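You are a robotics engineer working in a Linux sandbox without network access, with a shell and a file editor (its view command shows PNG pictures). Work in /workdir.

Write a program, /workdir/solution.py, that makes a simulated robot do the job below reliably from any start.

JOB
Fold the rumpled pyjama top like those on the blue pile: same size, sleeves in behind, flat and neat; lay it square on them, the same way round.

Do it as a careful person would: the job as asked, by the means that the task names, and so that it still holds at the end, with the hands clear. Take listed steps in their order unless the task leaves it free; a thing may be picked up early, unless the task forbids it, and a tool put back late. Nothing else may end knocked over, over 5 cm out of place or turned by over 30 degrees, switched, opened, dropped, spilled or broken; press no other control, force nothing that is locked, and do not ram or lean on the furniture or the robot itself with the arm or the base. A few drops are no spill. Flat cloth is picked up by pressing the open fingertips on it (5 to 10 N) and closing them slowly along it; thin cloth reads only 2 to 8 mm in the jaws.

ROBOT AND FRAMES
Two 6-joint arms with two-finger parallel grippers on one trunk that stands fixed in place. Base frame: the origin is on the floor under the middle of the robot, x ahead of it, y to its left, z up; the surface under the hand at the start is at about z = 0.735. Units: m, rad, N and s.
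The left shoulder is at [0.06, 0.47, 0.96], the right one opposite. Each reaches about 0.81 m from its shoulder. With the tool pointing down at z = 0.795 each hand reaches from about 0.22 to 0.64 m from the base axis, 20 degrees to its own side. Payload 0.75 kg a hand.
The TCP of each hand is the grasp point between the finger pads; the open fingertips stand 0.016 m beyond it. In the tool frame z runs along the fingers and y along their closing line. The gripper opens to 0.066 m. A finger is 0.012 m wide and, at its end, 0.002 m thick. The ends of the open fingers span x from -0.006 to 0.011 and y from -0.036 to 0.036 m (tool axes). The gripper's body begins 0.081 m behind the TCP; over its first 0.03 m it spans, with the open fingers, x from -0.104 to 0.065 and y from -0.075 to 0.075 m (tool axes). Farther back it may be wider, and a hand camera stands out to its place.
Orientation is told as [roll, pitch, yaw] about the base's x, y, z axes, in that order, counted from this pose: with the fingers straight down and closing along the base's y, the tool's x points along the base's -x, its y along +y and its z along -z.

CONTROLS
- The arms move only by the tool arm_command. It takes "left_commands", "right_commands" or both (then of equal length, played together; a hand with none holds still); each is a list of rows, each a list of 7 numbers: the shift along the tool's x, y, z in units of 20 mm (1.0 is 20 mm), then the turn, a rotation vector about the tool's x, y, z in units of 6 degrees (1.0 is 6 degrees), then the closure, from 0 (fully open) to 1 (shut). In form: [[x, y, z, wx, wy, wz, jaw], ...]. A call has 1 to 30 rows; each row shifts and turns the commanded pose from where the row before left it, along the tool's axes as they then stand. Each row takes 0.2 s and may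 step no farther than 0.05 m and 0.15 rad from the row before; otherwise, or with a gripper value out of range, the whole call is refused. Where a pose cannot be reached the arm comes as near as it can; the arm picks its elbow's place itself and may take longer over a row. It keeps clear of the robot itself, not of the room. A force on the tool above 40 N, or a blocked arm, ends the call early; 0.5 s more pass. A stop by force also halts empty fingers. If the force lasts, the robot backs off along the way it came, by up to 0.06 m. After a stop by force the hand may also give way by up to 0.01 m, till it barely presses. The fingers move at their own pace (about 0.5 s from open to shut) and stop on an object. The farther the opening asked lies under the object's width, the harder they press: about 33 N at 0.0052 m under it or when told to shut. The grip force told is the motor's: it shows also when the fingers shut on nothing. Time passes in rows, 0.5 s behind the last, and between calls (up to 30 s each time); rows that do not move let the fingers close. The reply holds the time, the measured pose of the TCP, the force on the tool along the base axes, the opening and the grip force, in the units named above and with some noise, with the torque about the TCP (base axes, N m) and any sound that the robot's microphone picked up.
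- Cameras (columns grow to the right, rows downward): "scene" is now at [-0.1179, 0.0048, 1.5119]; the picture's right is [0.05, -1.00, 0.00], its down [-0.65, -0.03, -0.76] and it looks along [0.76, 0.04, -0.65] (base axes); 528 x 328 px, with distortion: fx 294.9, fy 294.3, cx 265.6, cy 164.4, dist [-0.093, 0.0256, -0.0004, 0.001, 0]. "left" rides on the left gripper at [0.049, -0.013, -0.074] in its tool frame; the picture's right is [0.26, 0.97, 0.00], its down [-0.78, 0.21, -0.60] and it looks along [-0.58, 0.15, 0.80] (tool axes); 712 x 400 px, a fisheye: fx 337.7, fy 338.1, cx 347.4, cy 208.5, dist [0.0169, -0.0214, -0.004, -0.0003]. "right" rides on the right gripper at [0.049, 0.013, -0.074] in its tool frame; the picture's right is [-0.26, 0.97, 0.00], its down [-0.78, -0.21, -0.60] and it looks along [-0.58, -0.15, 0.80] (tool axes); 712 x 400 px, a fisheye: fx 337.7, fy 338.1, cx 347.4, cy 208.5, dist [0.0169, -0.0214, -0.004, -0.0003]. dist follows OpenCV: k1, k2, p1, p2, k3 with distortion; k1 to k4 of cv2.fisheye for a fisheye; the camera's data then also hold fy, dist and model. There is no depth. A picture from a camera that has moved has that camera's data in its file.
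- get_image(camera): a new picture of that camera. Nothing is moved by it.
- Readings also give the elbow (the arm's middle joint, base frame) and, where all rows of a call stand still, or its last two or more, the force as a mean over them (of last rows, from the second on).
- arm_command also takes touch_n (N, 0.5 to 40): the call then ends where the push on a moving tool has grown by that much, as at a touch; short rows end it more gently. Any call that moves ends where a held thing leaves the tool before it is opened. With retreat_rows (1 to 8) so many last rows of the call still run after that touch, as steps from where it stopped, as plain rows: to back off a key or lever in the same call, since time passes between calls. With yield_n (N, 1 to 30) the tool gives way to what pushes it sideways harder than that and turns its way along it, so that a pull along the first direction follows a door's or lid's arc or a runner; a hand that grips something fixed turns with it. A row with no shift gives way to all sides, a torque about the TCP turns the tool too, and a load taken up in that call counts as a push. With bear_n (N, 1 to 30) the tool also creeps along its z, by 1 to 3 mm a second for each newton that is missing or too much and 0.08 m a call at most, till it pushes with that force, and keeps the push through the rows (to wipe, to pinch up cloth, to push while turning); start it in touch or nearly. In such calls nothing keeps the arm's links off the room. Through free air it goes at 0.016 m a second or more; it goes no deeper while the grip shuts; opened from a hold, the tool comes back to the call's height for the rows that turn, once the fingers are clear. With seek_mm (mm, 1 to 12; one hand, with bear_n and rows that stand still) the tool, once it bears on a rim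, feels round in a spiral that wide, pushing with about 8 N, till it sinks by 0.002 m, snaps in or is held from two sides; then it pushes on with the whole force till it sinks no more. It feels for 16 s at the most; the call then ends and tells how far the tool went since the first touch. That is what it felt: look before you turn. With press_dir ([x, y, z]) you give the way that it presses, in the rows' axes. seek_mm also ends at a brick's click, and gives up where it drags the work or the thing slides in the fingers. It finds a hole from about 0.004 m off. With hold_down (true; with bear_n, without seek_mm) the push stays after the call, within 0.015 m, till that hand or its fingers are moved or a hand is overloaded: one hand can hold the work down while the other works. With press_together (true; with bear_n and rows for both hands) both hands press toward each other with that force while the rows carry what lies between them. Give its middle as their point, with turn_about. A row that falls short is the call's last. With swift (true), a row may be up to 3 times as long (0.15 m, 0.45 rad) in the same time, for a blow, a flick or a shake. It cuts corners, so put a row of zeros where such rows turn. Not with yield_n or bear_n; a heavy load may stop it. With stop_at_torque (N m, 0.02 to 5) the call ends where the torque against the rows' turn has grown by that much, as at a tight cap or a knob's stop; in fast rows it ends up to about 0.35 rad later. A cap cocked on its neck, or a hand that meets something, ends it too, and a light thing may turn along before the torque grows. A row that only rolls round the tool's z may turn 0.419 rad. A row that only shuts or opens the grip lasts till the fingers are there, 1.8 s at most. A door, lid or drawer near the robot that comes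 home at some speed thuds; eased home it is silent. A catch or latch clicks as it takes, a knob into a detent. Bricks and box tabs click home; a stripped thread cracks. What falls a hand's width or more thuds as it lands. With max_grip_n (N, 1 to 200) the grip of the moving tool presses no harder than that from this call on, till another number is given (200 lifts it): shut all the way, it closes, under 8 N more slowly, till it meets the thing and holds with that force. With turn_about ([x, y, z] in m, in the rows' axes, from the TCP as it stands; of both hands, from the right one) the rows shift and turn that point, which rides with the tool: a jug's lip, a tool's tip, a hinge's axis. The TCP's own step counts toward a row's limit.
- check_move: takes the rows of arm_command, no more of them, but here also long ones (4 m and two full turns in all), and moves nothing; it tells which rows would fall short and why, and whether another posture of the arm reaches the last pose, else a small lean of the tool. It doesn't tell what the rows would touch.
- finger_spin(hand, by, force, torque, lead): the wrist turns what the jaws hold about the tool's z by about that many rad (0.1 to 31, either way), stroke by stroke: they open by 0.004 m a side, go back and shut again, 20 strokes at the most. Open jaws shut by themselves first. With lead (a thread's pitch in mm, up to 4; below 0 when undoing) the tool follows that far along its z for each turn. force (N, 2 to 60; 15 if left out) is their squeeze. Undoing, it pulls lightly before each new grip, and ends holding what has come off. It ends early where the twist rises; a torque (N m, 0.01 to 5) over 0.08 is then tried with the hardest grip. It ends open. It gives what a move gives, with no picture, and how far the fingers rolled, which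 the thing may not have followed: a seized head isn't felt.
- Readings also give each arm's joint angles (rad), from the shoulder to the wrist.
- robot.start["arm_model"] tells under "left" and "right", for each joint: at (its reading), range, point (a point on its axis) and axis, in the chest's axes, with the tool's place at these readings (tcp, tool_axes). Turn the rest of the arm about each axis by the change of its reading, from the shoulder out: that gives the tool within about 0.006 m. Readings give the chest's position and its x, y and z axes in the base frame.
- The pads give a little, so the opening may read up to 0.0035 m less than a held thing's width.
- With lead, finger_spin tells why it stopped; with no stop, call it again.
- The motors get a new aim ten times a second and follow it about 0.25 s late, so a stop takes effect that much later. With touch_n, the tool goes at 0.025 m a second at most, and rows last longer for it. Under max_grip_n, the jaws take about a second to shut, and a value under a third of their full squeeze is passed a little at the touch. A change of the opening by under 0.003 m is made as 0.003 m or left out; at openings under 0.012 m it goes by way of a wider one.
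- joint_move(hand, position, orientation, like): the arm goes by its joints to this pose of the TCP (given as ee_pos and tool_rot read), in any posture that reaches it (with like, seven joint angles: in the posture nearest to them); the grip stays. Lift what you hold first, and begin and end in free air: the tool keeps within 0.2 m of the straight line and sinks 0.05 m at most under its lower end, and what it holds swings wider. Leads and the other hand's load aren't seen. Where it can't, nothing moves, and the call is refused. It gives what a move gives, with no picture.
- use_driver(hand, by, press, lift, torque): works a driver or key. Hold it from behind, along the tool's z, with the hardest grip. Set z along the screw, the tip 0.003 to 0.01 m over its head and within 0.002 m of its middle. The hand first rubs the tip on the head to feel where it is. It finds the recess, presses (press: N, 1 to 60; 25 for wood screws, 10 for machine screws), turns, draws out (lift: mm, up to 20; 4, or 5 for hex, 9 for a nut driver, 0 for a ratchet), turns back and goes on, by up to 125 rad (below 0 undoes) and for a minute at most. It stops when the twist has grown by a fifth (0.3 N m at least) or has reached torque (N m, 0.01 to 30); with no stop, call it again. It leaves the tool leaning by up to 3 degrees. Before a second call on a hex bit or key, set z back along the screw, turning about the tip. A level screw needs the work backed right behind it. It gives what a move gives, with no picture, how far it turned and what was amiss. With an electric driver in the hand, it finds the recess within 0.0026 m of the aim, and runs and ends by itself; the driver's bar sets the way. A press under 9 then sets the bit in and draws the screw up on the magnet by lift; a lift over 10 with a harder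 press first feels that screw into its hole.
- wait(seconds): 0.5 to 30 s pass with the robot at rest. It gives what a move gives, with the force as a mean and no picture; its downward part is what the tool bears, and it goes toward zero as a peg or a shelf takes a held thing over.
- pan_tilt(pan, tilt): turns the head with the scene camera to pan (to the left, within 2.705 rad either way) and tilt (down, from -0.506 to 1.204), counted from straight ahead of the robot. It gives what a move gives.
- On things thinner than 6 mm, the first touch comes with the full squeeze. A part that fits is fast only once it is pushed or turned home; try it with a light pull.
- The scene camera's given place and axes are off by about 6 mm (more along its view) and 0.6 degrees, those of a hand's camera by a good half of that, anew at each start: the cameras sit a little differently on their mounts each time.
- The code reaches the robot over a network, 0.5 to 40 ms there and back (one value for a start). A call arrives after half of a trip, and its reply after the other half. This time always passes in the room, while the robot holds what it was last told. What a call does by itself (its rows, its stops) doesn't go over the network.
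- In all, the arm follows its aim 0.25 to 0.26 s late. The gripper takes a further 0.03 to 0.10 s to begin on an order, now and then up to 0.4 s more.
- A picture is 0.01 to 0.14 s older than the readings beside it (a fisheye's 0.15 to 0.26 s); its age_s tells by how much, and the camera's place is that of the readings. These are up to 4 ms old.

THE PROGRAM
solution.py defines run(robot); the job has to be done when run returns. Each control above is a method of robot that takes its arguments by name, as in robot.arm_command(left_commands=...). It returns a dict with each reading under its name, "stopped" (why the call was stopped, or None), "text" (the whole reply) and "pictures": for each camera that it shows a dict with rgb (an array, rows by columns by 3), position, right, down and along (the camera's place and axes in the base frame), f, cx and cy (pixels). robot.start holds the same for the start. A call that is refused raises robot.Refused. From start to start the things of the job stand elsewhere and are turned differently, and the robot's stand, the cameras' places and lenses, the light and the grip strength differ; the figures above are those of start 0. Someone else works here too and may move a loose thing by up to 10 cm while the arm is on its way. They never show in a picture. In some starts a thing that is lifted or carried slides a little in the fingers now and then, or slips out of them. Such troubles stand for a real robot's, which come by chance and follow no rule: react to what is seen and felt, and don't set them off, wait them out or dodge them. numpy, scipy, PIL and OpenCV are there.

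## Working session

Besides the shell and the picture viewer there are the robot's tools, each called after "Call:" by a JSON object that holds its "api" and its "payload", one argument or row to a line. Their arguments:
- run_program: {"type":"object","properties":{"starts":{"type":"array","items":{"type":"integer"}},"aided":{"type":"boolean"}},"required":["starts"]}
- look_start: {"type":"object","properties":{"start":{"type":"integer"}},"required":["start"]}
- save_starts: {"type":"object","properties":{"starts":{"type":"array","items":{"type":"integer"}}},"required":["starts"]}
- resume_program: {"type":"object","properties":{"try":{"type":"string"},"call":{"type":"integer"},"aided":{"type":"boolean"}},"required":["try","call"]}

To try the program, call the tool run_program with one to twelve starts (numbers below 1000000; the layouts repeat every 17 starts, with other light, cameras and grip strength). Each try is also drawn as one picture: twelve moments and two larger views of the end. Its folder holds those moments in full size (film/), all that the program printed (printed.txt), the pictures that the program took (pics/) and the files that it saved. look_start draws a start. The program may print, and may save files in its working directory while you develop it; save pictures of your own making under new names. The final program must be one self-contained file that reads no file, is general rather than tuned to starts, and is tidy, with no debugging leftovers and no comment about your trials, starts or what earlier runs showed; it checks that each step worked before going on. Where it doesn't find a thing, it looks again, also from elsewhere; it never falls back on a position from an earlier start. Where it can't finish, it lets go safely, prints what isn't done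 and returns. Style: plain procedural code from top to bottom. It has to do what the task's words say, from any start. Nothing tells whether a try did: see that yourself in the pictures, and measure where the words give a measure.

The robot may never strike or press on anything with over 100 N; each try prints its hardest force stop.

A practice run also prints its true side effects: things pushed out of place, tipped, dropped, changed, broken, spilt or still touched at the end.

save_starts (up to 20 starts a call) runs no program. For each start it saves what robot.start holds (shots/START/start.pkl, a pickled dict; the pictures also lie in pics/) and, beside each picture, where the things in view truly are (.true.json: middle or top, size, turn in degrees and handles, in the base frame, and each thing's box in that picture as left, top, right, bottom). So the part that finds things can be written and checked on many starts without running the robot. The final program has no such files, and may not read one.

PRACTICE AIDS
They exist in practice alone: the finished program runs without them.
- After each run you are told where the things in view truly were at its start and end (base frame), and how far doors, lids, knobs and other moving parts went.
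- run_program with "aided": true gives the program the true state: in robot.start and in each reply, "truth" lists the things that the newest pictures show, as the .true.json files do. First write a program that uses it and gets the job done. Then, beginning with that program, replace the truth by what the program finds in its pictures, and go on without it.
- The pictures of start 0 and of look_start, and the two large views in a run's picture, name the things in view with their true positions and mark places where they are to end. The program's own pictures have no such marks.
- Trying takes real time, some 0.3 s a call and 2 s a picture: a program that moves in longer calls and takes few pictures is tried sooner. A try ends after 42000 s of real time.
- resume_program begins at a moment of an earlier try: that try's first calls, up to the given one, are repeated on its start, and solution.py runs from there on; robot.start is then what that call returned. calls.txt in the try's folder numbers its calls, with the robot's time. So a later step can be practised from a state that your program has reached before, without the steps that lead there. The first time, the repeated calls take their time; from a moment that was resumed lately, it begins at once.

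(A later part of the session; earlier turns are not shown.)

```bash
cd /workdir/dev; wc -l p*.py; cat build.sh; cat p1_core.py
```

```text
  363 p1_core.py
  169 p2_table.py
  106 p2_zfit.py
  194 p3_air.py
  142 p4_pinch.py
  188 p5_fold.py
  205 p6_pile.py
   94 p8_begin.py
   20 pk.py
   13 plot.py
   28 pw.py
 1522 total
#!/bin/bash
cd /workdir/dev; cat p[0-8]_*.py "$@" hooks.py > ../solution.py; python3 -m py_compile ../solution.py
"""Spread a rumpled pyjama top, fold it like those on the pile and lay it on them."""
import cv2
import numpy as np
from scipy import ndimage, optimize
from scipy.spatial.transform import Rotation

HANDS = ("left", "right")
SIDE = {"left": 1.0, "right": -1.0}
OTHER = {"left": "right", "right": "left"}
SHOULDER = {"left": np.array([0.06, 0.47, 0.96]), "right": np.array([0.06, -0.47, 0.96])}
TOOL_DOWN = np.diag([-1.0, 1.0, -1.0])
UP = np.array([0.0, 0.0, 1.0])
FINGERTIP = np.array([0.0025, 0.0, 0.016])      # between the ends of the fingers, in the tool's axes
TOOL_LENGTH = 0.2       # wrist to TCP
ARM_LENGTH = 0.606      # shoulder to wrist
WRIST_REACH = 0.588     # the same with the elbow still a little bent
TCP_REACH = 0.765
MOST_ROLL = 2.88        # of the last joint
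CHEST_FRONT = 0.25      # the hands have to stay ahead of this
FULL_OPENING = 0.066
TABLE_Z = 0.735

CELL = 0.002            # the map of the table: rows run along x, columns along y
MAP_X = np.arange(0.16, 0.92, CELL)
MAP_Y = np.arange(-0.50, 0.66, CELL)
MAP_XY = np.stack(np.meshgrid(MAP_X, MAP_Y, indexing="ij"), axis=-1)

state = {}


# ---------------------------------------------------------------- geometry

def unit(v):
    return np.asarray(v, float) / (np.linalg.norm(v) + 1e-12)


def heading(v):
    return np.arctan2(v[1], v[0])


def direction(angle):
    return np.array([np.cos(angle), np.sin(angle)])


def wrap(angle):
    return (angle + np.pi) % (2 * np.pi) - np.pi


def at(xy, z):
    return np.array([xy[0], xy[1], z])


def arm_heading(hand, point):
    return heading(np.asarray(point)[:2] - SHOULDER[hand][:2])


def tool_axes(hand, point, angles):
    """The tool's axes from its outward tilt, sideways lean and twist, all counted from the arm's own plane."""
    tilt, lean, twist = angles
    turn = Rotation.from_euler("z", arm_heading(hand, point)) * Rotation.from_euler("YXZ", [-tilt, lean, twist])
    return turn.as_matrix() @ TOOL_DOWN


def tool_angles(hand, point, axes):
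    turn = Rotation.from_euler("z", -arm_heading(hand, point)) * Rotation.from_matrix(axes @ TOOL_DOWN)
    return turn.as_euler("YXZ") * [-1, 1, 1]


def posture(hand, point, tilt, lean):
    """Distance from the shoulder to the wrist, and how far the wrist bends down from the forearm."""
    offset = point - SHOULDER[hand]
    out = np.hypot(np.hypot(offset[0], offset[1]) - TOOL_LENGTH * np.sin(tilt) * np.cos(lean), TOOL_LENGTH * np.sin(lean))
    rise = offset[2] + TOOL_LENGTH * np.cos(tilt) * np.cos(lean)
    stretch = np.hypot(out, rise)
    forearm = np.arctan2(rise, out) - np.arccos(np.minimum(stretch / ARM_LENGTH, 1.0))
    return stretch, forearm + np.pi / 2 - tilt


def within_reach(hand, point, angles):
    """The nearest pose in which the elbow and the wrist are not nearly straight and the wrist is not wound up."""
    offset = point - SHOULDER[hand]
    point = SHOULDER[hand] + offset * min(1.0, TCP_REACH / np.linalg.norm(offset))
    tilts = np.arange(-0.9, 2.3, 0.002)
    for lean in np.linspace(angles[1], 0.0, 41):
        stretch, bend = posture(hand, point, tilts, lean)
        fine = tilts[(stretch <= WRIST_REACH) & (np.hypot(bend, lean) >= 0.25) & (bend >= 0) & (bend <= 2.1)]
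        if len(fine):
            break
    tilt = np.clip(angles[0], fine[0], fine[-1])
    bend = posture(hand, point, tilt, lean)[1]
    wound = np.arctan2(np.sin(lean) * np.cos(bend), np.sin(bend)) + lean / 2
    return point, np.array([tilt, lean, np.clip(angles[2], -MOST_ROLL - wound, MOST_ROLL - wound)])


def tilted(tilt):
    return np.array([tilt, 0.0, 0.0])


def leaning(hand, point, yaw, lean):
    """The angles of a tool that is turned by yaw and whose fingers then lean along a level vector, by its length."""
    turn = Rotation.from_rotvec([lean[1], -lean[0], 0.0]) * Rotation.from_euler("z", yaw)
    return tool_angles(hand, point, turn.as_matrix() @ TOOL_DOWN)


# ---------------------------------------------------------------- motion

def measured(hand):
    reading = state["reading"]
    turn = Rotation.from_euler("xyz", reading[hand + "_tool_rot"]).as_matrix()
    return np.array(reading[hand + "_ee_pos"]), turn @ TOOL_DOWN


def aim_as_measured(hand):
    point, axes = measured(hand)
    state["aim"][hand] = (point, tool_angles(hand, point, axes))


def place(hand):
    return state["aim"][hand][0]


def angles_of(hand):
    return state["aim"][hand][1]


def holding(hand, thickness=0.0006):
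    return state["jaw"][hand] == 1.0 and thickness < state["reading"][hand + "_width"] < 0.025


def closure(opening):
    return 1.0 - opening / FULL_OPENING


def arm_angles(hand, point, angles):
    """How steeply the upper arm rises, and how much more steeply the forearm does."""
    wrist = point - TOOL_LENGTH * tool_axes(hand, point, angles)[:, 2] - SHOULDER[hand]
    half_bend = np.arccos(min(np.linalg.norm(wrist) / ARM_LENGTH, 1.0))
    return np.array([np.arctan2(wrist[2], np.hypot(wrist[0], wrist[1])) + half_bend, -2 * half_bend])


def with_lead(hand, point, angles):
    """The pose to command for this one: the shoulder and the elbow sag, and lag by their friction the way they turn."""
    axes, (upper, bend), ways = tool_axes(hand, point, angles), arm_angles(hand, point, angles), state["ways"][hand]
    ahead = at(direction(arm_heading(hand, point - TOOL_LENGTH * axes[:, 2])), 0.0)
    out = ARM_LENGTH / 2 * (np.cos(upper) + np.cos(upper + bend))
    elbow = SHOULDER[hand] + ARM_LENGTH / 2 * (np.cos(upper) * ahead + np.sin(upper) * UP)
    for joint, lead in ((elbow, 0.007 + 0.01 * ways[1]), (SHOULDER[hand], 0.058 * out - 0.007 + (0.012 + 0.022 * out) * ways[0])):
        turn = Rotation.from_rotvec(lead * np.cross(ahead, UP)).as_matrix()
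        point, axes = joint + turn @ (point - joint), turn @ axes
    return point, axes


def rows_for(paths, pressing):
    """The rows that take the hands through their paths; a step that the lead makes too long is split."""
    rows = {hand: [] for hand in paths}
    for waypoints in zip(*paths.values()):
        steps = {}
        for hand, (point, angles, jaw) in zip(paths, waypoints):
            start, axes = with_lead(hand, *state["aim"][hand])
            if not pressing:
                turning = arm_angles(hand, point, angles) - arm_angles(hand, *state["aim"][hand])
                state["ways"][hand] = np.clip(state["ways"][hand] + turning / 0.003, -1, 1)
            state["aim"][hand], state["jaw"][hand] = (point, angles), jaw
            end, end_axes = with_lead(hand, point, angles)
            steps[hand] = axes.T @ (end - start), Rotation.from_matrix(axes.T @ end_axes).as_rotvec()
        parts = 1 + int(max(max(np.linalg.norm(shift) / 0.0499, np.linalg.norm(turn) / 0.149) for shift, turn in steps.values()))
        for hand, (shift, turn) in steps.items():
            for part in range(parts):
                row = np.hstack([Rotation.from_rotvec(-turn * part / parts).apply(shift) / 0.02, turn / np.radians(6)]) / parts
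                rows[hand].append(row.tolist() + [float(state["jaw"][hand])])
    return rows


def play(paths, **options):
    """Run through the (point, angles, closure) of the hands' paths, a row for each; True if all were run."""
    rows = rows_for(paths, "bear_n" in options)
    for first in range(0, max(map(len, rows.values())), 30):
        commands = {hand + "_commands": rows[hand][first:first + 30] for hand in paths}
        reply = state["reading"] = state["robot"].arm_command(**commands, **options)
        if reply["stopped"] or "out of reach" in reply["text"]:
            for hand in paths:
                aim_as_measured(hand)
                state["ways"][hand] = np.full(2, -0.8)      # no lead: the commanded pose is now the measured one
            return False
    if "bear_n" in options:
        for hand in paths:
            state["aim"][hand] = (at(place(hand), measured(hand)[0][2]), angles_of(hand))
    return True


def follow(*legs, step=0.047, rest=0, **options):
    """Move through waypoints; each leg maps a hand to (point, angles) or (point, angles, closure)."""
    hands = [hand for hand in HANDS if any(hand in leg for leg in legs)]
    last = {hand: np.hstack([*state["aim"][hand], state["jaw"][hand]]) for hand in hands}
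    paths = {hand: [] for hand in hands}
    for leg in legs:
        fine, effort = {}, np.zeros(60)
        for hand in hands:
            goal = last[hand].copy()
            if hand in leg:
                goal[:4 + len(leg[hand])] = np.hstack(leg[hand])
            fine[hand] = np.linspace(last[hand], goal, 61)
            for row in fine[hand][1:]:
                row[:3], row[3:6] = within_reach(hand, row[:3], row[3:6])
            turns = Rotation.from_matrix([tool_axes(hand, row[:3], row[3:6]) for row in fine[hand]])
            effort = np.max([effort, np.linalg.norm(np.diff(fine[hand][:, :3], axis=0), axis=1) / step,
                             (turns[:-1].inv() * turns[1:]).magnitude() / 0.135], axis=0)
            last[hand] = fine[hand][-1]
        effort = np.append(0.0, np.cumsum(effort + 1e-6))
        for mark in np.linspace(0, effort[-1], int(np.ceil(effort[-1])) + 1)[1:]:
            for hand in hands:
                row = np.array([np.interp(mark, effort, column) for column in fine[hand].T])
                paths[hand].append((row[:3], row[3:6], float(np.clip(row[6], 0, 1))))
    return play({hand: path + path[-1:] * rest for hand, path in paths.items()}, **options)


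def take_bearings(hands):
    """Count the next moves from where the hands have really come to rest."""
    for hand in hands:
        state["aim"][hand] = (measured(hand)[0], angles_of(hand))


def settle(hands):
    """Move on by what the hands still lack of their aims."""
    goals = {hand: state["aim"][hand] for hand in hands}
    take_bearings(hands)
    if max(np.linalg.norm(place(hand) - goals[hand][0]) for hand in hands) > 0.004:
        follow(goals)


def rise(hands, height):
    """Go up; a stop on the way is only the joints' friction, so go on after it."""
    goals = {hand: (place(hand) + height * UP, angles_of(hand)) for hand in hands}
    if not follow(goals):
        follow(goals)


def set_jaws(hands, *closures, **options):
    """One row for each closure, with the hands standing still."""
    return play({hand: [(*state["aim"][hand], jaw) for jaw in closures] for hand in hands}, **options)


def parked(hand):
    return np.array([0.24, SIDE[hand] * 0.50, 1.03]), tilted(0.3), 0.0


def park(hands=HANDS):
    for _ in range(3):
        if all(np.linalg.norm(place(hand) - parked(hand)[0]) < 0.04 for hand in hands):
            return
        follow({hand: parked(hand) for hand in hands}, rest=1)
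        for hand in hands:
            aim_as_measured(hand)


def turn_head(pan, tilt):
    if state.get("head") != (pan, tilt):
        state["reading"] = state["robot"].pan_tilt(pan=pan, tilt=tilt)
        state["head"] = (pan, tilt)


# ---------------------------------------------------------------- pictures

def picture(camera):
    pic = dict(state["robot"].get_image(camera=camera)["pictures"][camera])
    pic["camera"] = camera
    if camera == "scene":
        pic["given"] = dict(pic)
        pic = remounted(pic, state["mount"])
    return pic


def remounted(pic, error):
    """The picture with its camera turned and shifted on its mount."""
    axes = camera_axes(pic["given"])
    right, down, along = Rotation.from_rotvec(error[:3]).as_matrix() @ axes
    return dict(pic, right=right, down=down, along=along, position=pic["given"]["position"] + error[3:] @ axes)


def add_sighting(pic, seen, found):
    """Correct the scene camera's mount with a point that it saw at one place and a hand found at another."""
    state["sightings"].append((pic, project(pic, seen), found))

    def misfit(error):
        pixels = [(project(remounted(view, error), point) - pixel) / 1.5 for view, pixel, point in state["sightings"]]
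        return np.hstack([*pixels, error[:3] / 0.012, error[3:] / 0.007])
    state["mount"] = optimize.least_squares(misfit, state["mount"], loss="soft_l1", x_scale=0.01).x


def camera_axes(pic):
    return np.stack([pic["right"], pic["down"], pic["along"]])


def project(pic, points):
    """Pixels (column, row) of points in the base frame."""
    local = (np.asarray(points, float) - pic["position"]) @ camera_axes(pic).T
    x, y, z = local[..., 0], local[..., 1], local[..., 2]
    k = pic["dist"]
    if pic["model"] == "fisheye":
        radius = np.hypot(x, y) + 1e-9
        angle = np.minimum(np.arctan2(radius, z), 1.4)
        scale = angle * (1 + k[0] * angle ** 2 + k[1] * angle ** 4 + k[2] * angle ** 6 + k[3] * angle ** 8) / radius
        u, v = x * scale, y * scale
    else:
        x, y = x / np.maximum(z, 1e-3), y / np.maximum(z, 1e-3)
        r2 = np.minimum(x * x + y * y, 2.0)
        scale = 1 + k[0] * r2 + k[1] * r2 ** 2 + k[4] * r2 ** 3
        u = x * scale + 2 * k[2] * x * y + k[3] * (r2 + 2 * x * x)
        v = y * scale + k[2] * (r2 + 2 * y * y) + 2 * k[3] * x * y
    return np.stack([pic["f"] * u + pic["cx"], pic["fy"] * v + pic["cy"]], axis=-1)


def sample(pic, image, points, outside=0.0):
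    """The image's values at the pixels of an array of points."""
    pixels = project(pic, points).astype(np.float32)
    shape = pixels.shape[:-1]
    pixels = pixels.reshape(shape[0], -1, 2)
    values = cv2.remap(image.astype(np.float32), pixels[..., 0], pixels[..., 1], cv2.INTER_LINEAR,
                       borderValue=outside)
    return values.reshape(shape + image.shape[2:])


def map_points(z):
    return np.dstack([MAP_XY, np.full(MAP_XY.shape[:2], z)])


def hues(pic):
    """Blue against red and against green, as logarithms, and the brightness."""
    rgb = cv2.GaussianBlur(pic["rgb"].astype(np.float32), (0, 0), 0.7 if pic["camera"] == "scene" else 1.3) + 4
    return np.log(rgb[..., 2] / rgb[..., 0]), np.log(rgb[..., 2] / rgb[..., 1]), rgb.mean(axis=2)


def learn_table_colour(pic):
    """Each camera has its own colour cast; the bare table serves as its grey card."""
    values = sample(pic, np.dstack(hues(pic)), map_points(TABLE_Z)[80:280:3, 130:500:3]).reshape(-1, 3)
    values = values[values[:, 2] > 0.6 * np.percentile(values[:, 2], 90)]
    warm = values[values[:, 0] < np.percentile(values[:, 0], 20) + 0.12]
    state["cast"][pic["camera"]] = np.median(warm[:, :2], axis=0)


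def blueness(pic):
    """About 0 on the table, the wall and the mat, 0.5 on the cloth's outline and 1 on the cloth."""
    red, green, _ = hues(pic)
    cast = state["cast"][pic["camera"]]
    return np.minimum((red - cast[0]) / 0.92, (green - cast[1] - 0.05) / 0.43)


def lit_pixels(pic):
    """All but the robot's own black parts and deep shade."""
    light = hues(pic)[2]
    return ndimage.binary_erosion(light > 0.28 * np.percentile(light, 90), iterations=1 if pic["camera"] == "scene" else 4)


def cloth_pixels(pic):
    blue = blueness(pic)
    sure = ndimage.binary_opening(blue > 0.68, np.ones((2, 2)))
    shaded = ndimage.binary_opening(blue > 0.46, np.ones((3, 3)))
    return ndimage.binary_dilation(sure, iterations=25, mask=shaded)


def largest(mask):
    labels, count = ndimage.label(mask)
    return labels == 1 + np.argmax(np.bincount(labels.ravel())[1:]) if count else mask
```

```bash
cd /workdir/dev; cat p2_table.py p2_zfit.py
```

```text
# ---------------------------------------------------------------- the table and the pile

PILE_SIZE = np.array([0.229, 0.189])    # along and across a folded top
SEEN_SIZE = np.array([0.212, 0.177])    # the same between the edges that the camera makes out
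NECKLINE = 0.012                        # from the tips of the collar to the mean of that edge
OUTLINE_STEPS = np.outer([0.06, 0.075, 0.06, 0.075], np.linspace(-1, 1, 7))
PILE_TOP = TABLE_Z + 0.042
THICKNESS = 0.013                       # of the freshly folded top


def pile_top():
    return PILE_TOP + THICKNESS * state["stacked"]


def table_picture(pan=0.1):
    turn_head(pan, 0.85)
    return picture("scene")


def cloth_map(pic, z):
    """Where the plane at height z looks blue, prints and creases included."""
    points = map_points(z)
    blue = sample(pic, blueness(pic), points)
    sure = ndimage.binary_opening(blue > 0.72, np.ones((3, 3))) & (MAP_XY[..., 0] > state.get("edge", 0.0) - 0.03)
    mask = ndimage.binary_dilation(sure, iterations=6, mask=blue > 0.52)
    holes, count = ndimage.label(ndimage.binary_fill_holes(mask) & ~mask)
    small = np.bincount(holes.ravel()) < 0.007 / CELL ** 2
    return mask | (small[holes] & (holes > 0)), blue


def print_map(mask, blue):
    """The pale print within the cloth."""
    return ndimage.binary_erosion(mask, iterations=5) & (blue < 0.62)


def find_front_edge(pic):
    red, _, light = (sample(pic, layer, map_points(TABLE_Z))[:, 140:330] for layer in hues(pic))
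    bare = (np.abs(red - state["cast"]["scene"][0]) < 0.2) & (light > 0.5 * np.median(light))
    return MAP_X[np.argmax(bare.mean(axis=1) > 0.5)]


def box_coordinates(centre, angle, points=MAP_XY):
    offset = points - centre
    return offset @ direction(angle), offset @ direction(angle + np.pi / 2)


def beyond_folded_top(along, across):
    return np.maximum(np.abs(along) - PILE_SIZE[0] / 2, np.abs(across) - PILE_SIZE[1] / 2)


def find_pile(pic, near=None):
    """Middle of the pile's top and the heading of its collar: a blue rectangle with the print on one half."""
    mask, blue = cloth_map(pic, pile_top())
    layers = [layer[::2, ::2].astype(np.float32) for layer in (mask, print_map(mask, blue))]
    grid = np.stack(np.meshgrid(*[np.arange(-45, 46) * 2 * CELL] * 2, indexing="ij"), axis=-1)
    best = (-np.inf,)
    angles, allowed = np.radians(np.arange(0, 360, 5)), 1.0
    if near:
        angles = near["angle"] + np.radians(np.arange(-30, 31, 1.5))
        allowed = np.linalg.norm(MAP_XY[::2, ::2] - near["centre"], axis=-1) < 0.12
    for angle in angles:
        along, across = box_coordinates(0.0, angle, grid)
        outside = beyond_folded_top(along, across)
        rim, band = (outside < 0) & (outside > -0.025), (outside > 0.008) & (outside < 0.03)
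        spot = np.abs(along + 0.05) + np.abs(across) < 0.05
        kernels = rim / rim.sum() - band / band.sum(), spot / spot.sum()
        score = allowed * sum(cv2.filter2D(layer, -1, kernel.astype(np.float32), borderType=cv2.BORDER_CONSTANT)
                              for layer, kernel in zip(layers, kernels))
        row, column = np.unravel_index(score.argmax(), score.shape)
        best = max(best, (score.max(), MAP_X[2 * row], MAP_Y[2 * column], wrap(angle)))
    return {"score": best[0], "centre": np.array(best[1:3]), "angle": best[3]}


def way_out(mask, inner, angle):
    """How far it is from a spot on the cloth to its outline, along a heading."""
    along, across = box_coordinates(inner, angle, MAP_XY[mask])
    return np.median([np.max(along[np.abs(across - way) < 0.003], initial=-0.1) for way in np.linspace(-0.012, 0.012, 5)])


def outline_of(pic, box, top):
    """How far the pile and what lies on it reach from the box's middle lines: toward the collar, left, back and right."""
    mask = cloth_map(pic, top - 0.004)[0] & cloth_map(pic, TABLE_Z + 0.012)[0]
    labels, _ = ndimage.label(ndimage.binary_opening(mask, np.ones((3, 3))))
    mask = mask & (labels == labels.flat[np.linalg.norm(MAP_XY - box["centre"], axis=-1).argmin()])
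    return np.array([[way_out(mask, box["centre"] + step * direction(angle + np.pi / 2), angle) for step in steps]
                     for angle, steps in zip(box["angle"] + np.arange(4) * np.pi / 2, OUTLINE_STEPS)])


def fitted_to_outline(pic, pile):
    """The pile's place taken from its edges, where these are all in view."""
    for _ in range(2):
        reach = outline_of(pic, pile, pile_top())
        ahead, left, back, right = reach.mean(axis=1)
        size = np.array([ahead + back + NECKLINE, left + right])
        if (np.abs(size - SEEN_SIZE) > 0.03).any():
            break
        turn = np.mean([np.polyfit(steps, side, 1)[0] for steps, side in zip(OUTLINE_STEPS[1:], reach[1:])])
        shift = (ahead + NECKLINE - back) * direction(pile["angle"]) + (left - right) * direction(pile["angle"] + np.pi / 2)
        pile = dict(pile, centre=pile["centre"] + shift / 2, angle=pile["angle"] - turn, size=size)
    return pile


def pile_shadow(pic, pile, z, margin):
    """The part of the plane at height z that the pile hides from the camera."""
    hidden = np.zeros(MAP_XY.shape[:2], bool)
    eye = pic["position"]
    for level in np.linspace(TABLE_Z, pile_top(), 4):
        seen = eye[:2] + (MAP_XY - eye[:2]) * (eye[2] - level) / (eye[2] - z)
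        hidden |= beyond_folded_top(*box_coordinates(pile["centre"], pile["angle"], seen)) < margin
    return hidden


def find_right_limit(pic):
    """The left end of the small things that stand to the right: they differ sharply from their surroundings."""
    light = np.clip(sample(pic, hues(pic)[2], map_points(TABLE_Z)), 0, 255).astype(np.uint8)
    around = cv2.medianBlur(light, 21).astype(float)
    busy = ndimage.uniform_filter((np.abs(light - around) > 0.2 * around).astype(float), 7) > 0.3
    busy &= ~ndimage.binary_dilation(cloth_map(pic, TABLE_Z)[0], iterations=12)
    busy &= (np.abs(MAP_XY[..., 0] - state["edge"] - 0.22) < 0.2) & (MAP_XY[..., 1] < 0)
    return max(MAP_XY[busy][:, 1], default=MAP_Y[0])


def locate_pile(pic):
    """Look for the pile near its last place, then anywhere; True if it was found."""
    for near in (state["pile"], None):
        pile = find_pile(pic, near)
        note('pile', pile)
        if pile["score"] > 0.8:
            state["pile"] = fitted_to_outline(pic, pile)
            note('fine', state["pile"])
            return True
    return False


def view_of(pic, thickness=0.004):
    """The outline of the loose top in a picture of the table, and its print; None if it doesn't show."""
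    z = TABLE_Z + 0.001 + thickness / 2
    mask, blue = cloth_map(pic, TABLE_Z + thickness)
    mask &= cloth_map(pic, TABLE_Z + 0.002)[0]
    hidden = pile_shadow(pic, state["pile"], z, 0.012)
    mask = largest(ndimage.binary_opening(mask & ~hidden, np.ones((3, 3))))
    if mask.sum() * CELL ** 2 < 0.008:
        return None
    return {"pic": pic, "mask": mask, "print": print_map(mask, blue), "hidden": hidden, "z": z}


def second_look(view):
    """A new picture from where the view was taken, to be laid over it."""
    return dict(view["pic"], rgb=picture("scene")["rgb"])


def right_end(pile):
    return pile["centre"][1] - PILE_SIZE / 2 @ np.abs(direction(np.pi / 2 - pile["angle"]))


def survey(thickness=0.004):
    """With the hands out of the way, find the pile, the free lane beside it and the loose top."""
    park()
    for pan in (0.1, 0.4, -0.2):
        pic = table_picture(pan)
        first = remounted(state.setdefault("first_picture", pic), state["mount"])
        state["edge"] = max(find_front_edge(first), CHEST_FRONT)
        view = (locate_pile(pic) or state["pile"]) and view_of(pic, thickness)
        if view:
            state["lane"] = (find_right_limit(first), right_end(state["pile"]))
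            return view
    return None


# ---------------------------------------------------------------- the shape of the top

LENGTH, BODY, FOLD_LINE = 0.42, 0.155, 0.087      # BODY and FOLD_LINE are counted from the middle
COLLAR_RIGHT = -np.pi / 2
NEAR, FAR = -1, 1       # the sides of a top whose collar points to the right
PRINT_SPOT = (0.0, -0.152)
# One half of the outline, as (to the left, toward the collar) from the nape, with the name of the stretch before it.
OPEN_SHAPE = [((0.0, 0.0), ""), ((0.03, 0.002), "neck"), ((0.05, 0.012), "neck"), ((0.065, 0.0), "neck"),
              ((0.145, -0.036), "shoulder"), ((0.245, -0.098), "sleeve"), ((0.193, -0.178), "sleeve"),
              ((BODY, -0.165), "sleeve"), ((BODY, -LENGTH), "side"), ((0.0, -LENGTH), "hem")]
STRIP_SHAPE = OPEN_SHAPE[:4] + [((FOLD_LINE, -0.014), "shoulder"), ((FOLD_LINE, -LENGTH), "side"), ((0.0, -LENGTH), "hem")]


def on_top(fit, points):
    """Table positions of points given as (to the left, toward the collar) from the nape."""
    axes = np.stack([direction(fit["angle"] + np.pi / 2), direction(fit["angle"])])
    return fit["nape"] + (np.asarray(points) * fit["scale"]) @ axes


def in_top(fit, points):
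    along, across = box_coordinates(fit["nape"], fit["angle"], points)
    return np.stack([across, along], axis=-1) / fit["scale"]


def lookup(layer, points):
    cells = (np.asarray(points) - MAP_XY[0, 0]) / CELL
    return ndimage.map_coordinates(np.asarray(layer, float), np.moveaxis(cells, -1, 0), order=1, mode="nearest")


def depth_in(mask):
    """The distance from the outline: above 0 inside, below 0 outside."""
    return CELL * ndimage.gaussian_filter(ndimage.distance_transform_edt(mask) - ndimage.distance_transform_edt(~mask), 1)


def half_shape(side, folded):
    return STRIP_SHAPE if side in folded else OPEN_SHAPE


def outline_samples(folded):
    """Points along the outline of a top with these sides folded in, their outward normals and their (name, side)."""
    points, normals, names = [], [], []
    for side in (1, -1):
        shape = half_shape(side, folded)
        for (start, _), (end, name) in zip(shape, shape[1:]):
            edge = np.subtract(end, start)
            count = int(np.ceil(np.linalg.norm(edge) / 0.008))
            for share in (np.arange(count) + 0.5) / count:
                points.append((start + share * edge) * [side, 1])
                normals.append(unit([-edge[1], edge[0]]) * [side, 1])
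                names.append((name, side))
    return np.array(points), np.array(normals), names


def rough_fits(mask, folded, angles):
    """The best place of the shape for each angle, as (score, angle, nape)."""
    polygon = [(side * a, b + 0.2) for side in (1, -1) for (a, b), _ in half_shape(side, folded)[::side]]
    image, step = mask[::2, ::2].astype(np.float32), 2 * CELL
    for angle in angles:
        corners = on_top({"nape": 0.0, "angle": angle, "scale": 1.0}, polygon) / step + 75
        inside = cv2.fillPoly(np.zeros((151, 151), np.uint8), [np.round(corners[:, ::-1]).astype(np.int32)], 1)
        depth = ndimage.distance_transform_edt(inside) - ndimage.distance_transform_edt(1 - inside)
        kernel = np.clip(depth / 2, -1, 1) * np.clip(2 - np.abs(depth) / 3, 0, 1) + 0.3 * inside
        score = cv2.filter2D(image, -1, kernel.astype(np.float32), borderType=cv2.BORDER_CONSTANT)
        row, column = np.unravel_index(score.argmax(), score.shape)
        yield score.max(), angle, MAP_XY[2 * row, 2 * column] + 0.2 * direction(angle)


def fit_top(mask, folded, near_angle, leeway=0.53):
    """Where the top lies, and for each (name, side) how much of that stretch of its outline shows."""
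    angles = near_angle + np.arange(-leeway, leeway, 0.088)
    depth = depth_in(mask)
    points, normals, names = outline_samples(folded)

    def as_fit(values):
        return {"nape": values[:2], "angle": values[2], "scale": 1 + [0.02, 0.06] * np.tanh(values[3:])}

    def showing(values, tolerance):
        inner, rim, outer = (lookup(depth, on_top(as_fit(values), points + way * normals)) for way in (-0.008, 0, 0.008))
        return (np.abs(rim) < tolerance) & (inner - outer > 0.009)

    fits = []
    for _, angle, nape in sorted(rough_fits(mask, folded, angles), key=lambda fit: -fit[0])[:6]:
        values = np.array([*nape, angle, 0.0, 0.0])
        for tolerance in (0.02, 0.012, 0.008):
            rim = points[showing(values, tolerance)]
            values = optimize.least_squares(
                lambda v: np.hstack([lookup(depth, on_top(as_fit(v), rim)) / 0.004, 2 * v[3:]]),
                values, loss="soft_l1", x_scale=[0.01, 0.01, 0.05, 1, 1], max_nfev=15).x
        shown = showing(values, np.array([0.022 if name == "side" else 0.013 for name, _ in names]))
        parts = {part: np.mean([seen for seen, name in zip(shown, names) if name == part]) for part in set(names)}
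        fits.append(dict(as_fit(values), score=showing(values, 0.008).mean(), shows=parts, folded=folded))
    return max(fits, key=lambda fit: fit["score"])


def tip_of(mask, way):
    """The cloth's farthest point in a direction, and the middle of the cloth around that point."""
    cloth = MAP_XY[mask]
    tip = cloth[np.argmax(cloth @ way)]
    return tip, cloth[np.linalg.norm(cloth - tip, axis=1) < 0.045].mean(axis=0)


def face_up(view, fit):
    near = np.linalg.norm(in_top(fit, MAP_XY[view["print"]]) - PRINT_SPOT, axis=1) < 0.05
    return near.sum() * CELL ** 2 > 0.0004
```

```bash
cd /workdir/dev; cat p3_air.py p4_pinch.py
```

```text
# ---------------------------------------------------------------- shaking out the heap

REACHING = tilted(1.25)
DIAGONAL = 0.495        # from a cuff to the opposite corner of the hem


def hang_pose(hand, z):
    return np.array([0.4, 0.05 if hand == "left" else -0.1, z]), tilted(1.4)


def ready_pose(hand, z):
    return np.array([0.38, SIDE[hand] * 0.16, z]), tilted(1.1), 0.0


def grab(hand, spot, z):
    """Shut the fingers on loose cloth with their tips at this height and lift it a little; True if they hold it."""
    point = at(spot, z + FINGERTIP[2])
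    angles = within_reach(hand, point + 0.05 * UP, tilted(0.0))[1]
    follow({hand: (point + 0.13 * UP, angles)}, {hand: (point + 0.03 * UP, angles)}, {hand: (point, angles)})
    set_jaws([hand], 0.35, 0.7, 1.0)
    rise([hand], 0.15)
    if not holding(hand):
        set_jaws([hand], 0.0)
    return holding(hand)


def pick_heap():
    """Take a shallow hold in the middle of whatever lies there; the hand that has it, or None."""
    for height in (0.027, 0.01, 0.001):
        view = survey(0.006 + height)
        if view is None:
            continue
        depth = ndimage.distance_transform_edt(view["mask"])
        spot = MAP_XY[np.unravel_index(depth.argmax(), depth.shape)]
        hand = "left" if np.linalg.norm(spot - SHOULDER["left"][:2]) < 0.7 or spot[1] > 0 else "right"
        if grab(hand, spot, TABLE_Z + height):
            return hand
    return None


def before_pile(pic, points, margin):
    """Which points the camera sees with the pile behind them."""
    eye, pile = pic["position"], state["pile"]
    behind = eye[:2] + (points - eye)[..., :2] * (eye[2] - PILE_TOP) / np.maximum(eye[2] - points[..., 2:], 0.001)
    return beyond_folded_top(*box_coordinates(pile["centre"], pile["angle"], behind)) < margin


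def lowest_in_scene(holder):
    """Roughly where the lower end of what hangs from the hand is; None if nothing shows."""
    turn_head(0.0, 0.52)
    pic = picture("scene")
    drop, aside = np.meshgrid(np.arange(0, 0.66, 0.002), np.arange(-0.14, 0.14, 0.002), indexing="ij")
    grid = measured(holder)[0] + np.dstack([np.zeros(drop.shape), aside, -drop])
    blue = ndimage.binary_closing(sample(pic, cloth_pixels(pic), grid) > 0.5, iterations=4)
    labels, _ = ndimage.label(blue & ~before_pile(pic, grid, 0.06))
    upper = labels[20:80]
    if not upper.any():
        return None
    cloth = labels == np.bincount(upper[upper > 0]).argmax()
    last = np.flatnonzero(cloth.any(axis=1))[-1]
    return at(grid[last - 3:last + 1][cloth[last - 3:last + 1]].mean(axis=0), grid[last, 0, 2])


def lowest_from_hand(hand, tip, back, under, width, height):
    """Point the fingers at the tip, or so far under it; the camera's place, and the lowest cloth in a window there."""
    point = tip
    for _ in range(3):
        point = tip - under * UP - back * tool_axes(hand, *within_reach(hand, point, REACHING))[:, 2]
    follow({hand: (at(point, max(point[2], 0.86)), REACHING, 0.0)}, rest=1)
    pic = picture(hand)
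    up, across = np.meshgrid(np.arange(-height, height, 0.001), np.arange(-width, width, 0.001), indexing="ij")
    grid = tip + up[..., None] * UP + across[..., None] * np.cross(UP, unit((tip - pic["position"]) * [1, 1, 0]))
    red, green, light = hues(pic)
    red, green = red - state["cast"][hand][0], green - state["cast"][hand][1]
    blue = ndimage.binary_opening((red > 0.42) & (green > 0.36 * red) & (light > 11), np.ones((5, 5)))
    labels, _ = ndimage.label((sample(pic, blue, grid) > 0.5) & ~before_pile(pic, grid, 0.13))
    cloth = (np.bincount(labels.ravel()) > 60)[labels] & (labels > 0)
    if not cloth.any():
        return pic["position"], None
    first = np.argmax(cloth.any(axis=1))
    low = cloth & (up < up[first, 0] + 0.012)
    labels, _ = ndimage.label(low)
    end = grid[labels == labels[first].max()]
    return pic["position"], at(end.mean(axis=0), grid[first, 0, 2])


def find_lowest(holder):
    """The lowest tip of what hangs from the holder, as the free hand sees it from above, from below and from close by."""
    hand, tip = OTHER[holder], lowest_in_scene(holder)
    if tip is None or not holding(holder):
        return None
    for _ in range(4):
        upper, seen = lowest_from_hand(hand, tip, 0.13, -0.005, 0.13, 0.1)
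        level, tip = tip[2], tip + 0.1 * UP if seen is None else seen
        if abs(tip[2] - level) < 0.025:
            break
    else:
        return None
    lower, seen = lowest_from_hand(hand, tip, 0.1, 0.06, 0.035, 0.055)
    if seen is not None:
        share = np.linalg.lstsq(np.column_stack([tip - upper, lower - seen]), lower - upper, rcond=None)[0][0]
        tip = upper + np.clip(share, 0.6, 1.55) * (tip - upper)
    seen = lowest_from_hand(hand, tip, 0.05, 0.01, 0.025, 0.03)[1]
    return tip if seen is None else seen


def hands_apart():
    return np.linalg.norm(measured("left")[0] - measured("right")[0])


def take_lowest(holder):
    """With the free hand, take the lowest tip of what hangs from the holder; the length between them, or None."""
    hand = OTHER[holder]
    for depth, beyond in ((0.024, -0.006), (0.03, -0.02), (0.036, 0.006)):
        state["reading"] = state["robot"].wait(seconds=1.0)
        tip = find_lowest(holder)
        if tip is None:
            return None
        grip = tip + depth * UP + beyond * measured(hand)[1][:, 2]
        take_bearings([hand])
        follow({hand: (grip - (depth + 0.016) * UP, REACHING)}, {hand: (grip, REACHING)}, step=0.03)
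        settle([hand])
        set_jaws([hand], 1.0)
        if holding(hand):
            return hands_apart()
        follow({hand: (grip - 0.05 * UP, REACHING, 0.0)}, {hand: ready_pose(hand, grip[2] - 0.03)})
    return None


def abreast(x, y, z, gap, tilt):
    """Both hands side by side, gap apart."""
    return {hand: (np.array([x, y + SIDE[hand] * gap / 2, z]), tilted(tilt)) for hand in HANDS}


def hand_over(giver, length):
    """Let go with one hand, so that the cloth swings down clear of the other and then hangs from it."""
    taker = OTHER[giver]
    follow(abreast(0.43, 0.0, 1.3, 0.85 * length, 1.3))
    set_jaws([giver], 0.0)
    follow({giver: (place(giver) + [-0.04, SIDE[giver] * 0.08, 0.0], angles_of(giver))},
           {giver: ready_pose(giver, 1.08), taker: hang_pose(taker, 1.5)})
    return taker


def let_go(hands=HANDS, back=0.0):
    """Open the hands, draw the fingers back along their length and rise."""
    set_jaws(hands, 0.5)
    if back:
        follow({hand: (place(hand) - back * measured(hand)[1][:, 2], angles_of(hand)) for hand in hands}, step=0.025)
    rise(hands, 0.09 - back)


def put_down():
    """Lower whatever the hands hold onto the free part of the table and let go."""
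    holders = [hand for hand in HANDS if holding(hand)]
    if holders:
        poses = abreast(state["edge"] + 0.2, np.mean(state["lane"]), TABLE_Z + 0.1,
                        min(hands_apart(), 0.3) * (len(holders) - 1), 0.5)
        follow({hand: (at(pose[0], max(place(hand)[2], 1.28)), tilted(1.0)) if hand in holders else parked(hand)
                for hand, pose in poses.items()}, {hand: poses[hand] for hand in holders})
        set_jaws(holders, 0.0)
        rise(holders, 0.12)


def hanging_widths():
    """How wide the top is a little below the hands that stretch it, and farther down."""
    pic, middle = table_picture(), (measured("left")[0] + measured("right")[0]) / 2
    drop, aside = np.meshgrid([0.11, 0.2], np.arange(-0.25, 0.25, 0.002), indexing="ij")
    lines = middle + np.dstack([np.full(drop.shape, 0.02), aside, -drop])
    widths = 0.002 * sample(pic, ndimage.binary_fill_holes(cloth_pixels(pic)), lines).sum(axis=1)
    note('hanging', *widths)
    return widths


def shake_out():
    """Hang the top from its lowest tips in turn till it hangs wide between two far ends; their distance, or None."""
    holder = pick_heap()
    if holder is None:
        return None
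    follow({holder: hang_pose(holder, 1.4), OTHER[holder]: ready_pose(OTHER[holder], 1.12)})
    for turn in range(6):
        length = take_lowest(holder)
        if length is None:
            break
        if length > 0.36 and turn:
            gap = min(length + 0.06, DIAGONAL)
            follow(abreast(0.5, -0.04, 1.22, gap, 1.2), rest=2)
            if hanging_widths()[1] > 0.08:
                return gap
        holder = hand_over(holder, length)
    put_down()
    return None


# ---------------------------------------------------------------- pinching cloth off the table

WIGGLE = 0.0012         # a row that only shuts the grip would wait for the fingers
PRESS_DRIFT = 0.003     # the soft arm gives way outward when it presses
APART = 0.12            # the lean that makes room for two hands close together
TWO_LAYERS, BOTH_HALVES = 0.0022, 0.0048    # the least that these read in the jaws, pinched into a ridge


def tip_pose(hand, spot, height, yaw, lean):
    """The pose that puts the fingertips at this height over the spot, leaning more than asked if it has to."""
    tips, lean = at(spot, TABLE_Z + height), np.array(lean, float)
    point = tips + FINGERTIP[2] * UP
    while (unit(lean) @ direction(arm_heading(hand, tips)) > 0.65 and np.linalg.norm(lean) < 0.8 + 2 * height
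           and posture(hand, point, *leaning(hand, tips, yaw, lean)[:2])[0] > WRIST_REACH):
        lean += 0.02 * unit(lean)
    angles = within_reach(hand, point, leaning(hand, tips, yaw, lean))[1]
    return tips - tool_axes(hand, tips, angles) @ FINGERTIP, angles


def plan_grip(hand, spot, closing, opening, leeway, facing=None, dip=0.0):
    """The most upright grip that closes along a heading, the fingertip on that side lower by the angle `dip`; or None."""
    point, radial = at(spot, TABLE_Z + 0.035), arm_heading(hand, spot)
    facing, least = (radial, 0.0) if facing is None else (facing, APART)
    grips = []
    for miss in np.linspace(-leeway, leeway, 11):
        yaw, out = facing + wrap(2 * (closing + miss + np.pi / 2 - facing)) / 2, direction(closing + miss)
        for pitch in np.arange(least, 0.81, 0.02) if np.cos(yaw - radial) > 0 else -np.arange(least, 0.55, 0.02):
            lean = pitch * direction(yaw) - dip * out
            angles = leaning(hand, point, yaw, lean)
            if posture(hand, point, *angles[:2])[0] < WRIST_REACH - 0.008 and abs(angles[2]) < MOST_ROLL:
                grips.append({"spot": np.array(spot), "yaw": yaw, "lean": lean, "out": out, "dip": dip,
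                              "opening": opening, "cost": pitch ** 2 + miss ** 2})
                break
    return min(grips, key=lambda grip: grip["cost"], default=None)


def plan_edge_grip(hand, inner, out, opening, leeway, facing=None, dip=0.0):
    """A grip with one fingertip on the inner spot and the other beyond the cloth's edge, toward the heading `out`."""
    grip = plan_grip(hand, inner + opening / 2 * direction(out), out, opening, leeway, facing, dip)
    return grip and dict(grip, spot=inner + opening / 2 * grip["out"], inner=inner)


def grip_pose(hand, grip, height, shift=0.0):
    return tip_pose(hand, grip["spot"] + shift, height, grip["yaw"], grip["lean"])


def find_again(pic, view, spot, expected=(0.0, 0.0), span=35):
    """How far from its place in the view a picture shows the cloth around a spot (within span mm of the expected)."""
    wide = np.stack(np.meshgrid(*[np.arange(-85 - span, 86 + span) * 0.001] * 2, indexing="ij"), axis=-1)
    near = wide[span:-span, span:-span]
    points = np.dstack([spot + expected + near, np.full(near.shape[:2], view["z"])])
    blue = sample(pic, blueness(pic), points)
    usable = (sample(pic, lit_pixels(pic), points) > 0.9) & (points[..., 0] > state["edge"] + 0.01)
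    usable &= lookup(ndimage.binary_dilation(view["hidden"], iterations=8), points[..., :2]) < 0.5
    seen = usable * ((blue > 0.6) * 1.0 - (blue < 0.25)) * np.exp(-(near ** 2).sum(axis=-1) / 0.08 ** 2)
    known = np.clip(lookup(depth_in(view["mask"]), spot + wide) / 0.004, -1, 1)
    shifts = wide[85:-85, 85:-85]
    score = cv2.matchTemplate(known.astype(np.float32), seen.astype(np.float32), cv2.TM_CCORR)
    score -= 300 * ((shifts / (0.001 * span)) ** 2).sum(axis=-1)
    best = np.unravel_index(score.argmax(), score.shape)
    return expected - shifts[best] if score[best] > 0.75 * np.abs(seen).sum() else None


def hover(grips, view):
    """Bring the hands over their spots and correct these with the hands' own cameras; False if the cloth has moved."""
    follow({hand: (*grip_pose(hand, grip, 0.13), closure(grip["opening"])) for hand, grip in grips.items()},
           {hand: grip_pose(hand, grip, 0.045) for hand, grip in grips.items()}, rest=1)
    for hand, grip in grips.items():
        grip["offset"] = find_again(picture(hand), view, grip["spot"])
        if grip["offset"] is None:
            return False
        add_sighting(view["pic"], at(grip["spot"], view["z"]), at(grip["spot"] + grip["offset"], view["z"]))
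        grip["spot"] = grip["spot"] + grip["offset"]
    take_bearings(grips)
    return True


def closing_pose(hand, grip, z, share):
    """The pose with this share of the opening left. To scoop, the inner fingertip stays and the outer one runs along the table."""
    scoop, half = grip.get("scoop", 0.0), grip["opening"] / 2
    dip = grip["dip"] + scoop * (1 - share)
    shift = -PRESS_DRIFT * direction(arm_heading(hand, grip["spot"])) - (scoop > 0) * (1 - share) * half * grip["out"]
    height = z - TABLE_Z - half * (grip["dip"] - share * dip)
    return tip_pose(hand, grip["spot"] + shift, height, grip["yaw"], grip["lean"] - (dip - grip["dip"]) * grip["out"])


def scooping(grips):
    return any("scoop" in grip for grip in grips.values())


def set_down(grips, z):
    """Set the open fingertips down on cloth at height z."""
    follow(*[{hand: (*closing_pose(hand, grip, z + height, 1.0), closure(grip["opening"])) for hand, grip in grips.items()}
             for height in (0.028, -0.001)], step=0.016)


def press_and_close(grips, z):
    """Press the fingertips on the cloth and close them slowly."""
    steps, force = (9, 5.0) if scooping(grips) else (6, 7.0)
    paths = {hand: [] for hand in grips}
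    for row, share in enumerate([1.0] * 4 + [*np.linspace(1, 0.3 * 6 / steps, steps), 0.0]):
        for hand, grip in grips.items():
            point, angles = closing_pose(hand, grip, z - 0.001, share)
            paths[hand].append((point + WIGGLE * measured(hand)[1][:, 0] * (share < 1 and row % 2), angles, closure(share * grip["opening"])))
    down = unit(sum(-measured(hand)[1][2] for hand in grips))
    if not play(paths, bear_n=force, press_dir=[float(v) for v in down]):
        if state["reading"]["stopped"] and len(grips) > 1:
            follow({hand: (place(hand) + 0.01 * UP, angles_of(hand), closure(grip["opening"])) for hand, grip in grips.items()})
        else:
            set_jaws(grips, 1.0)


def pinch(grips, view, wanted=TWO_LAYERS, needed=0.0006):
    """Pinch the cloth, once more where less than wanted is caught; let go and rise if it is still less than needed."""
    if None not in grips.values() and hover(grips, view):
        set_down(grips, view["z"])
        for some in [{hand: grip} for hand, grip in grips.items()] if scooping(grips) else [grips]:
            press_and_close(some, view["z"])
        for hand, grip in grips.items():
            if not holding(hand, wanted):
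                follow({hand: (place(hand) + 0.003 * UP, angles_of(hand), min(state["jaw"][hand], closure(0.015)))})
                set_down({hand: grip}, view["z"])
                press_and_close({hand: grip}, view["z"])
        if all(holding(hand, needed) for hand in grips):
            for hand, grip in grips.items():
                grip["spot"] = (measured(hand)[0] + measured(hand)[1] @ FINGERTIP)[:2]
            return True
    let_go(grips)
    return False


def wipe_off(ways, length):
    """Open the leading finger away from the held ends and draw the other over them, which lays them out; then rise."""
    def pose(hand, ahead, up, opening):
        point, angles = within_reach(hand, place(hand) + at(ahead * ways[hand], up), angles_of(hand))
        slope = abs(tool_axes(hand, point, angles)[2, 1])
        return point + slope * (opening - 0.02) / 2 * UP, angles, closure(opening)
    follow(*[{hand: pose(hand, *step) for hand in ways}
             for step in ((0.002, 0.0, 0.02), (0.004, 0.0, 0.022), (0.026, 0.002, 0.05), (length, 0.012, 0.05))], step=0.014)
    rise(ways, 0.08)
```

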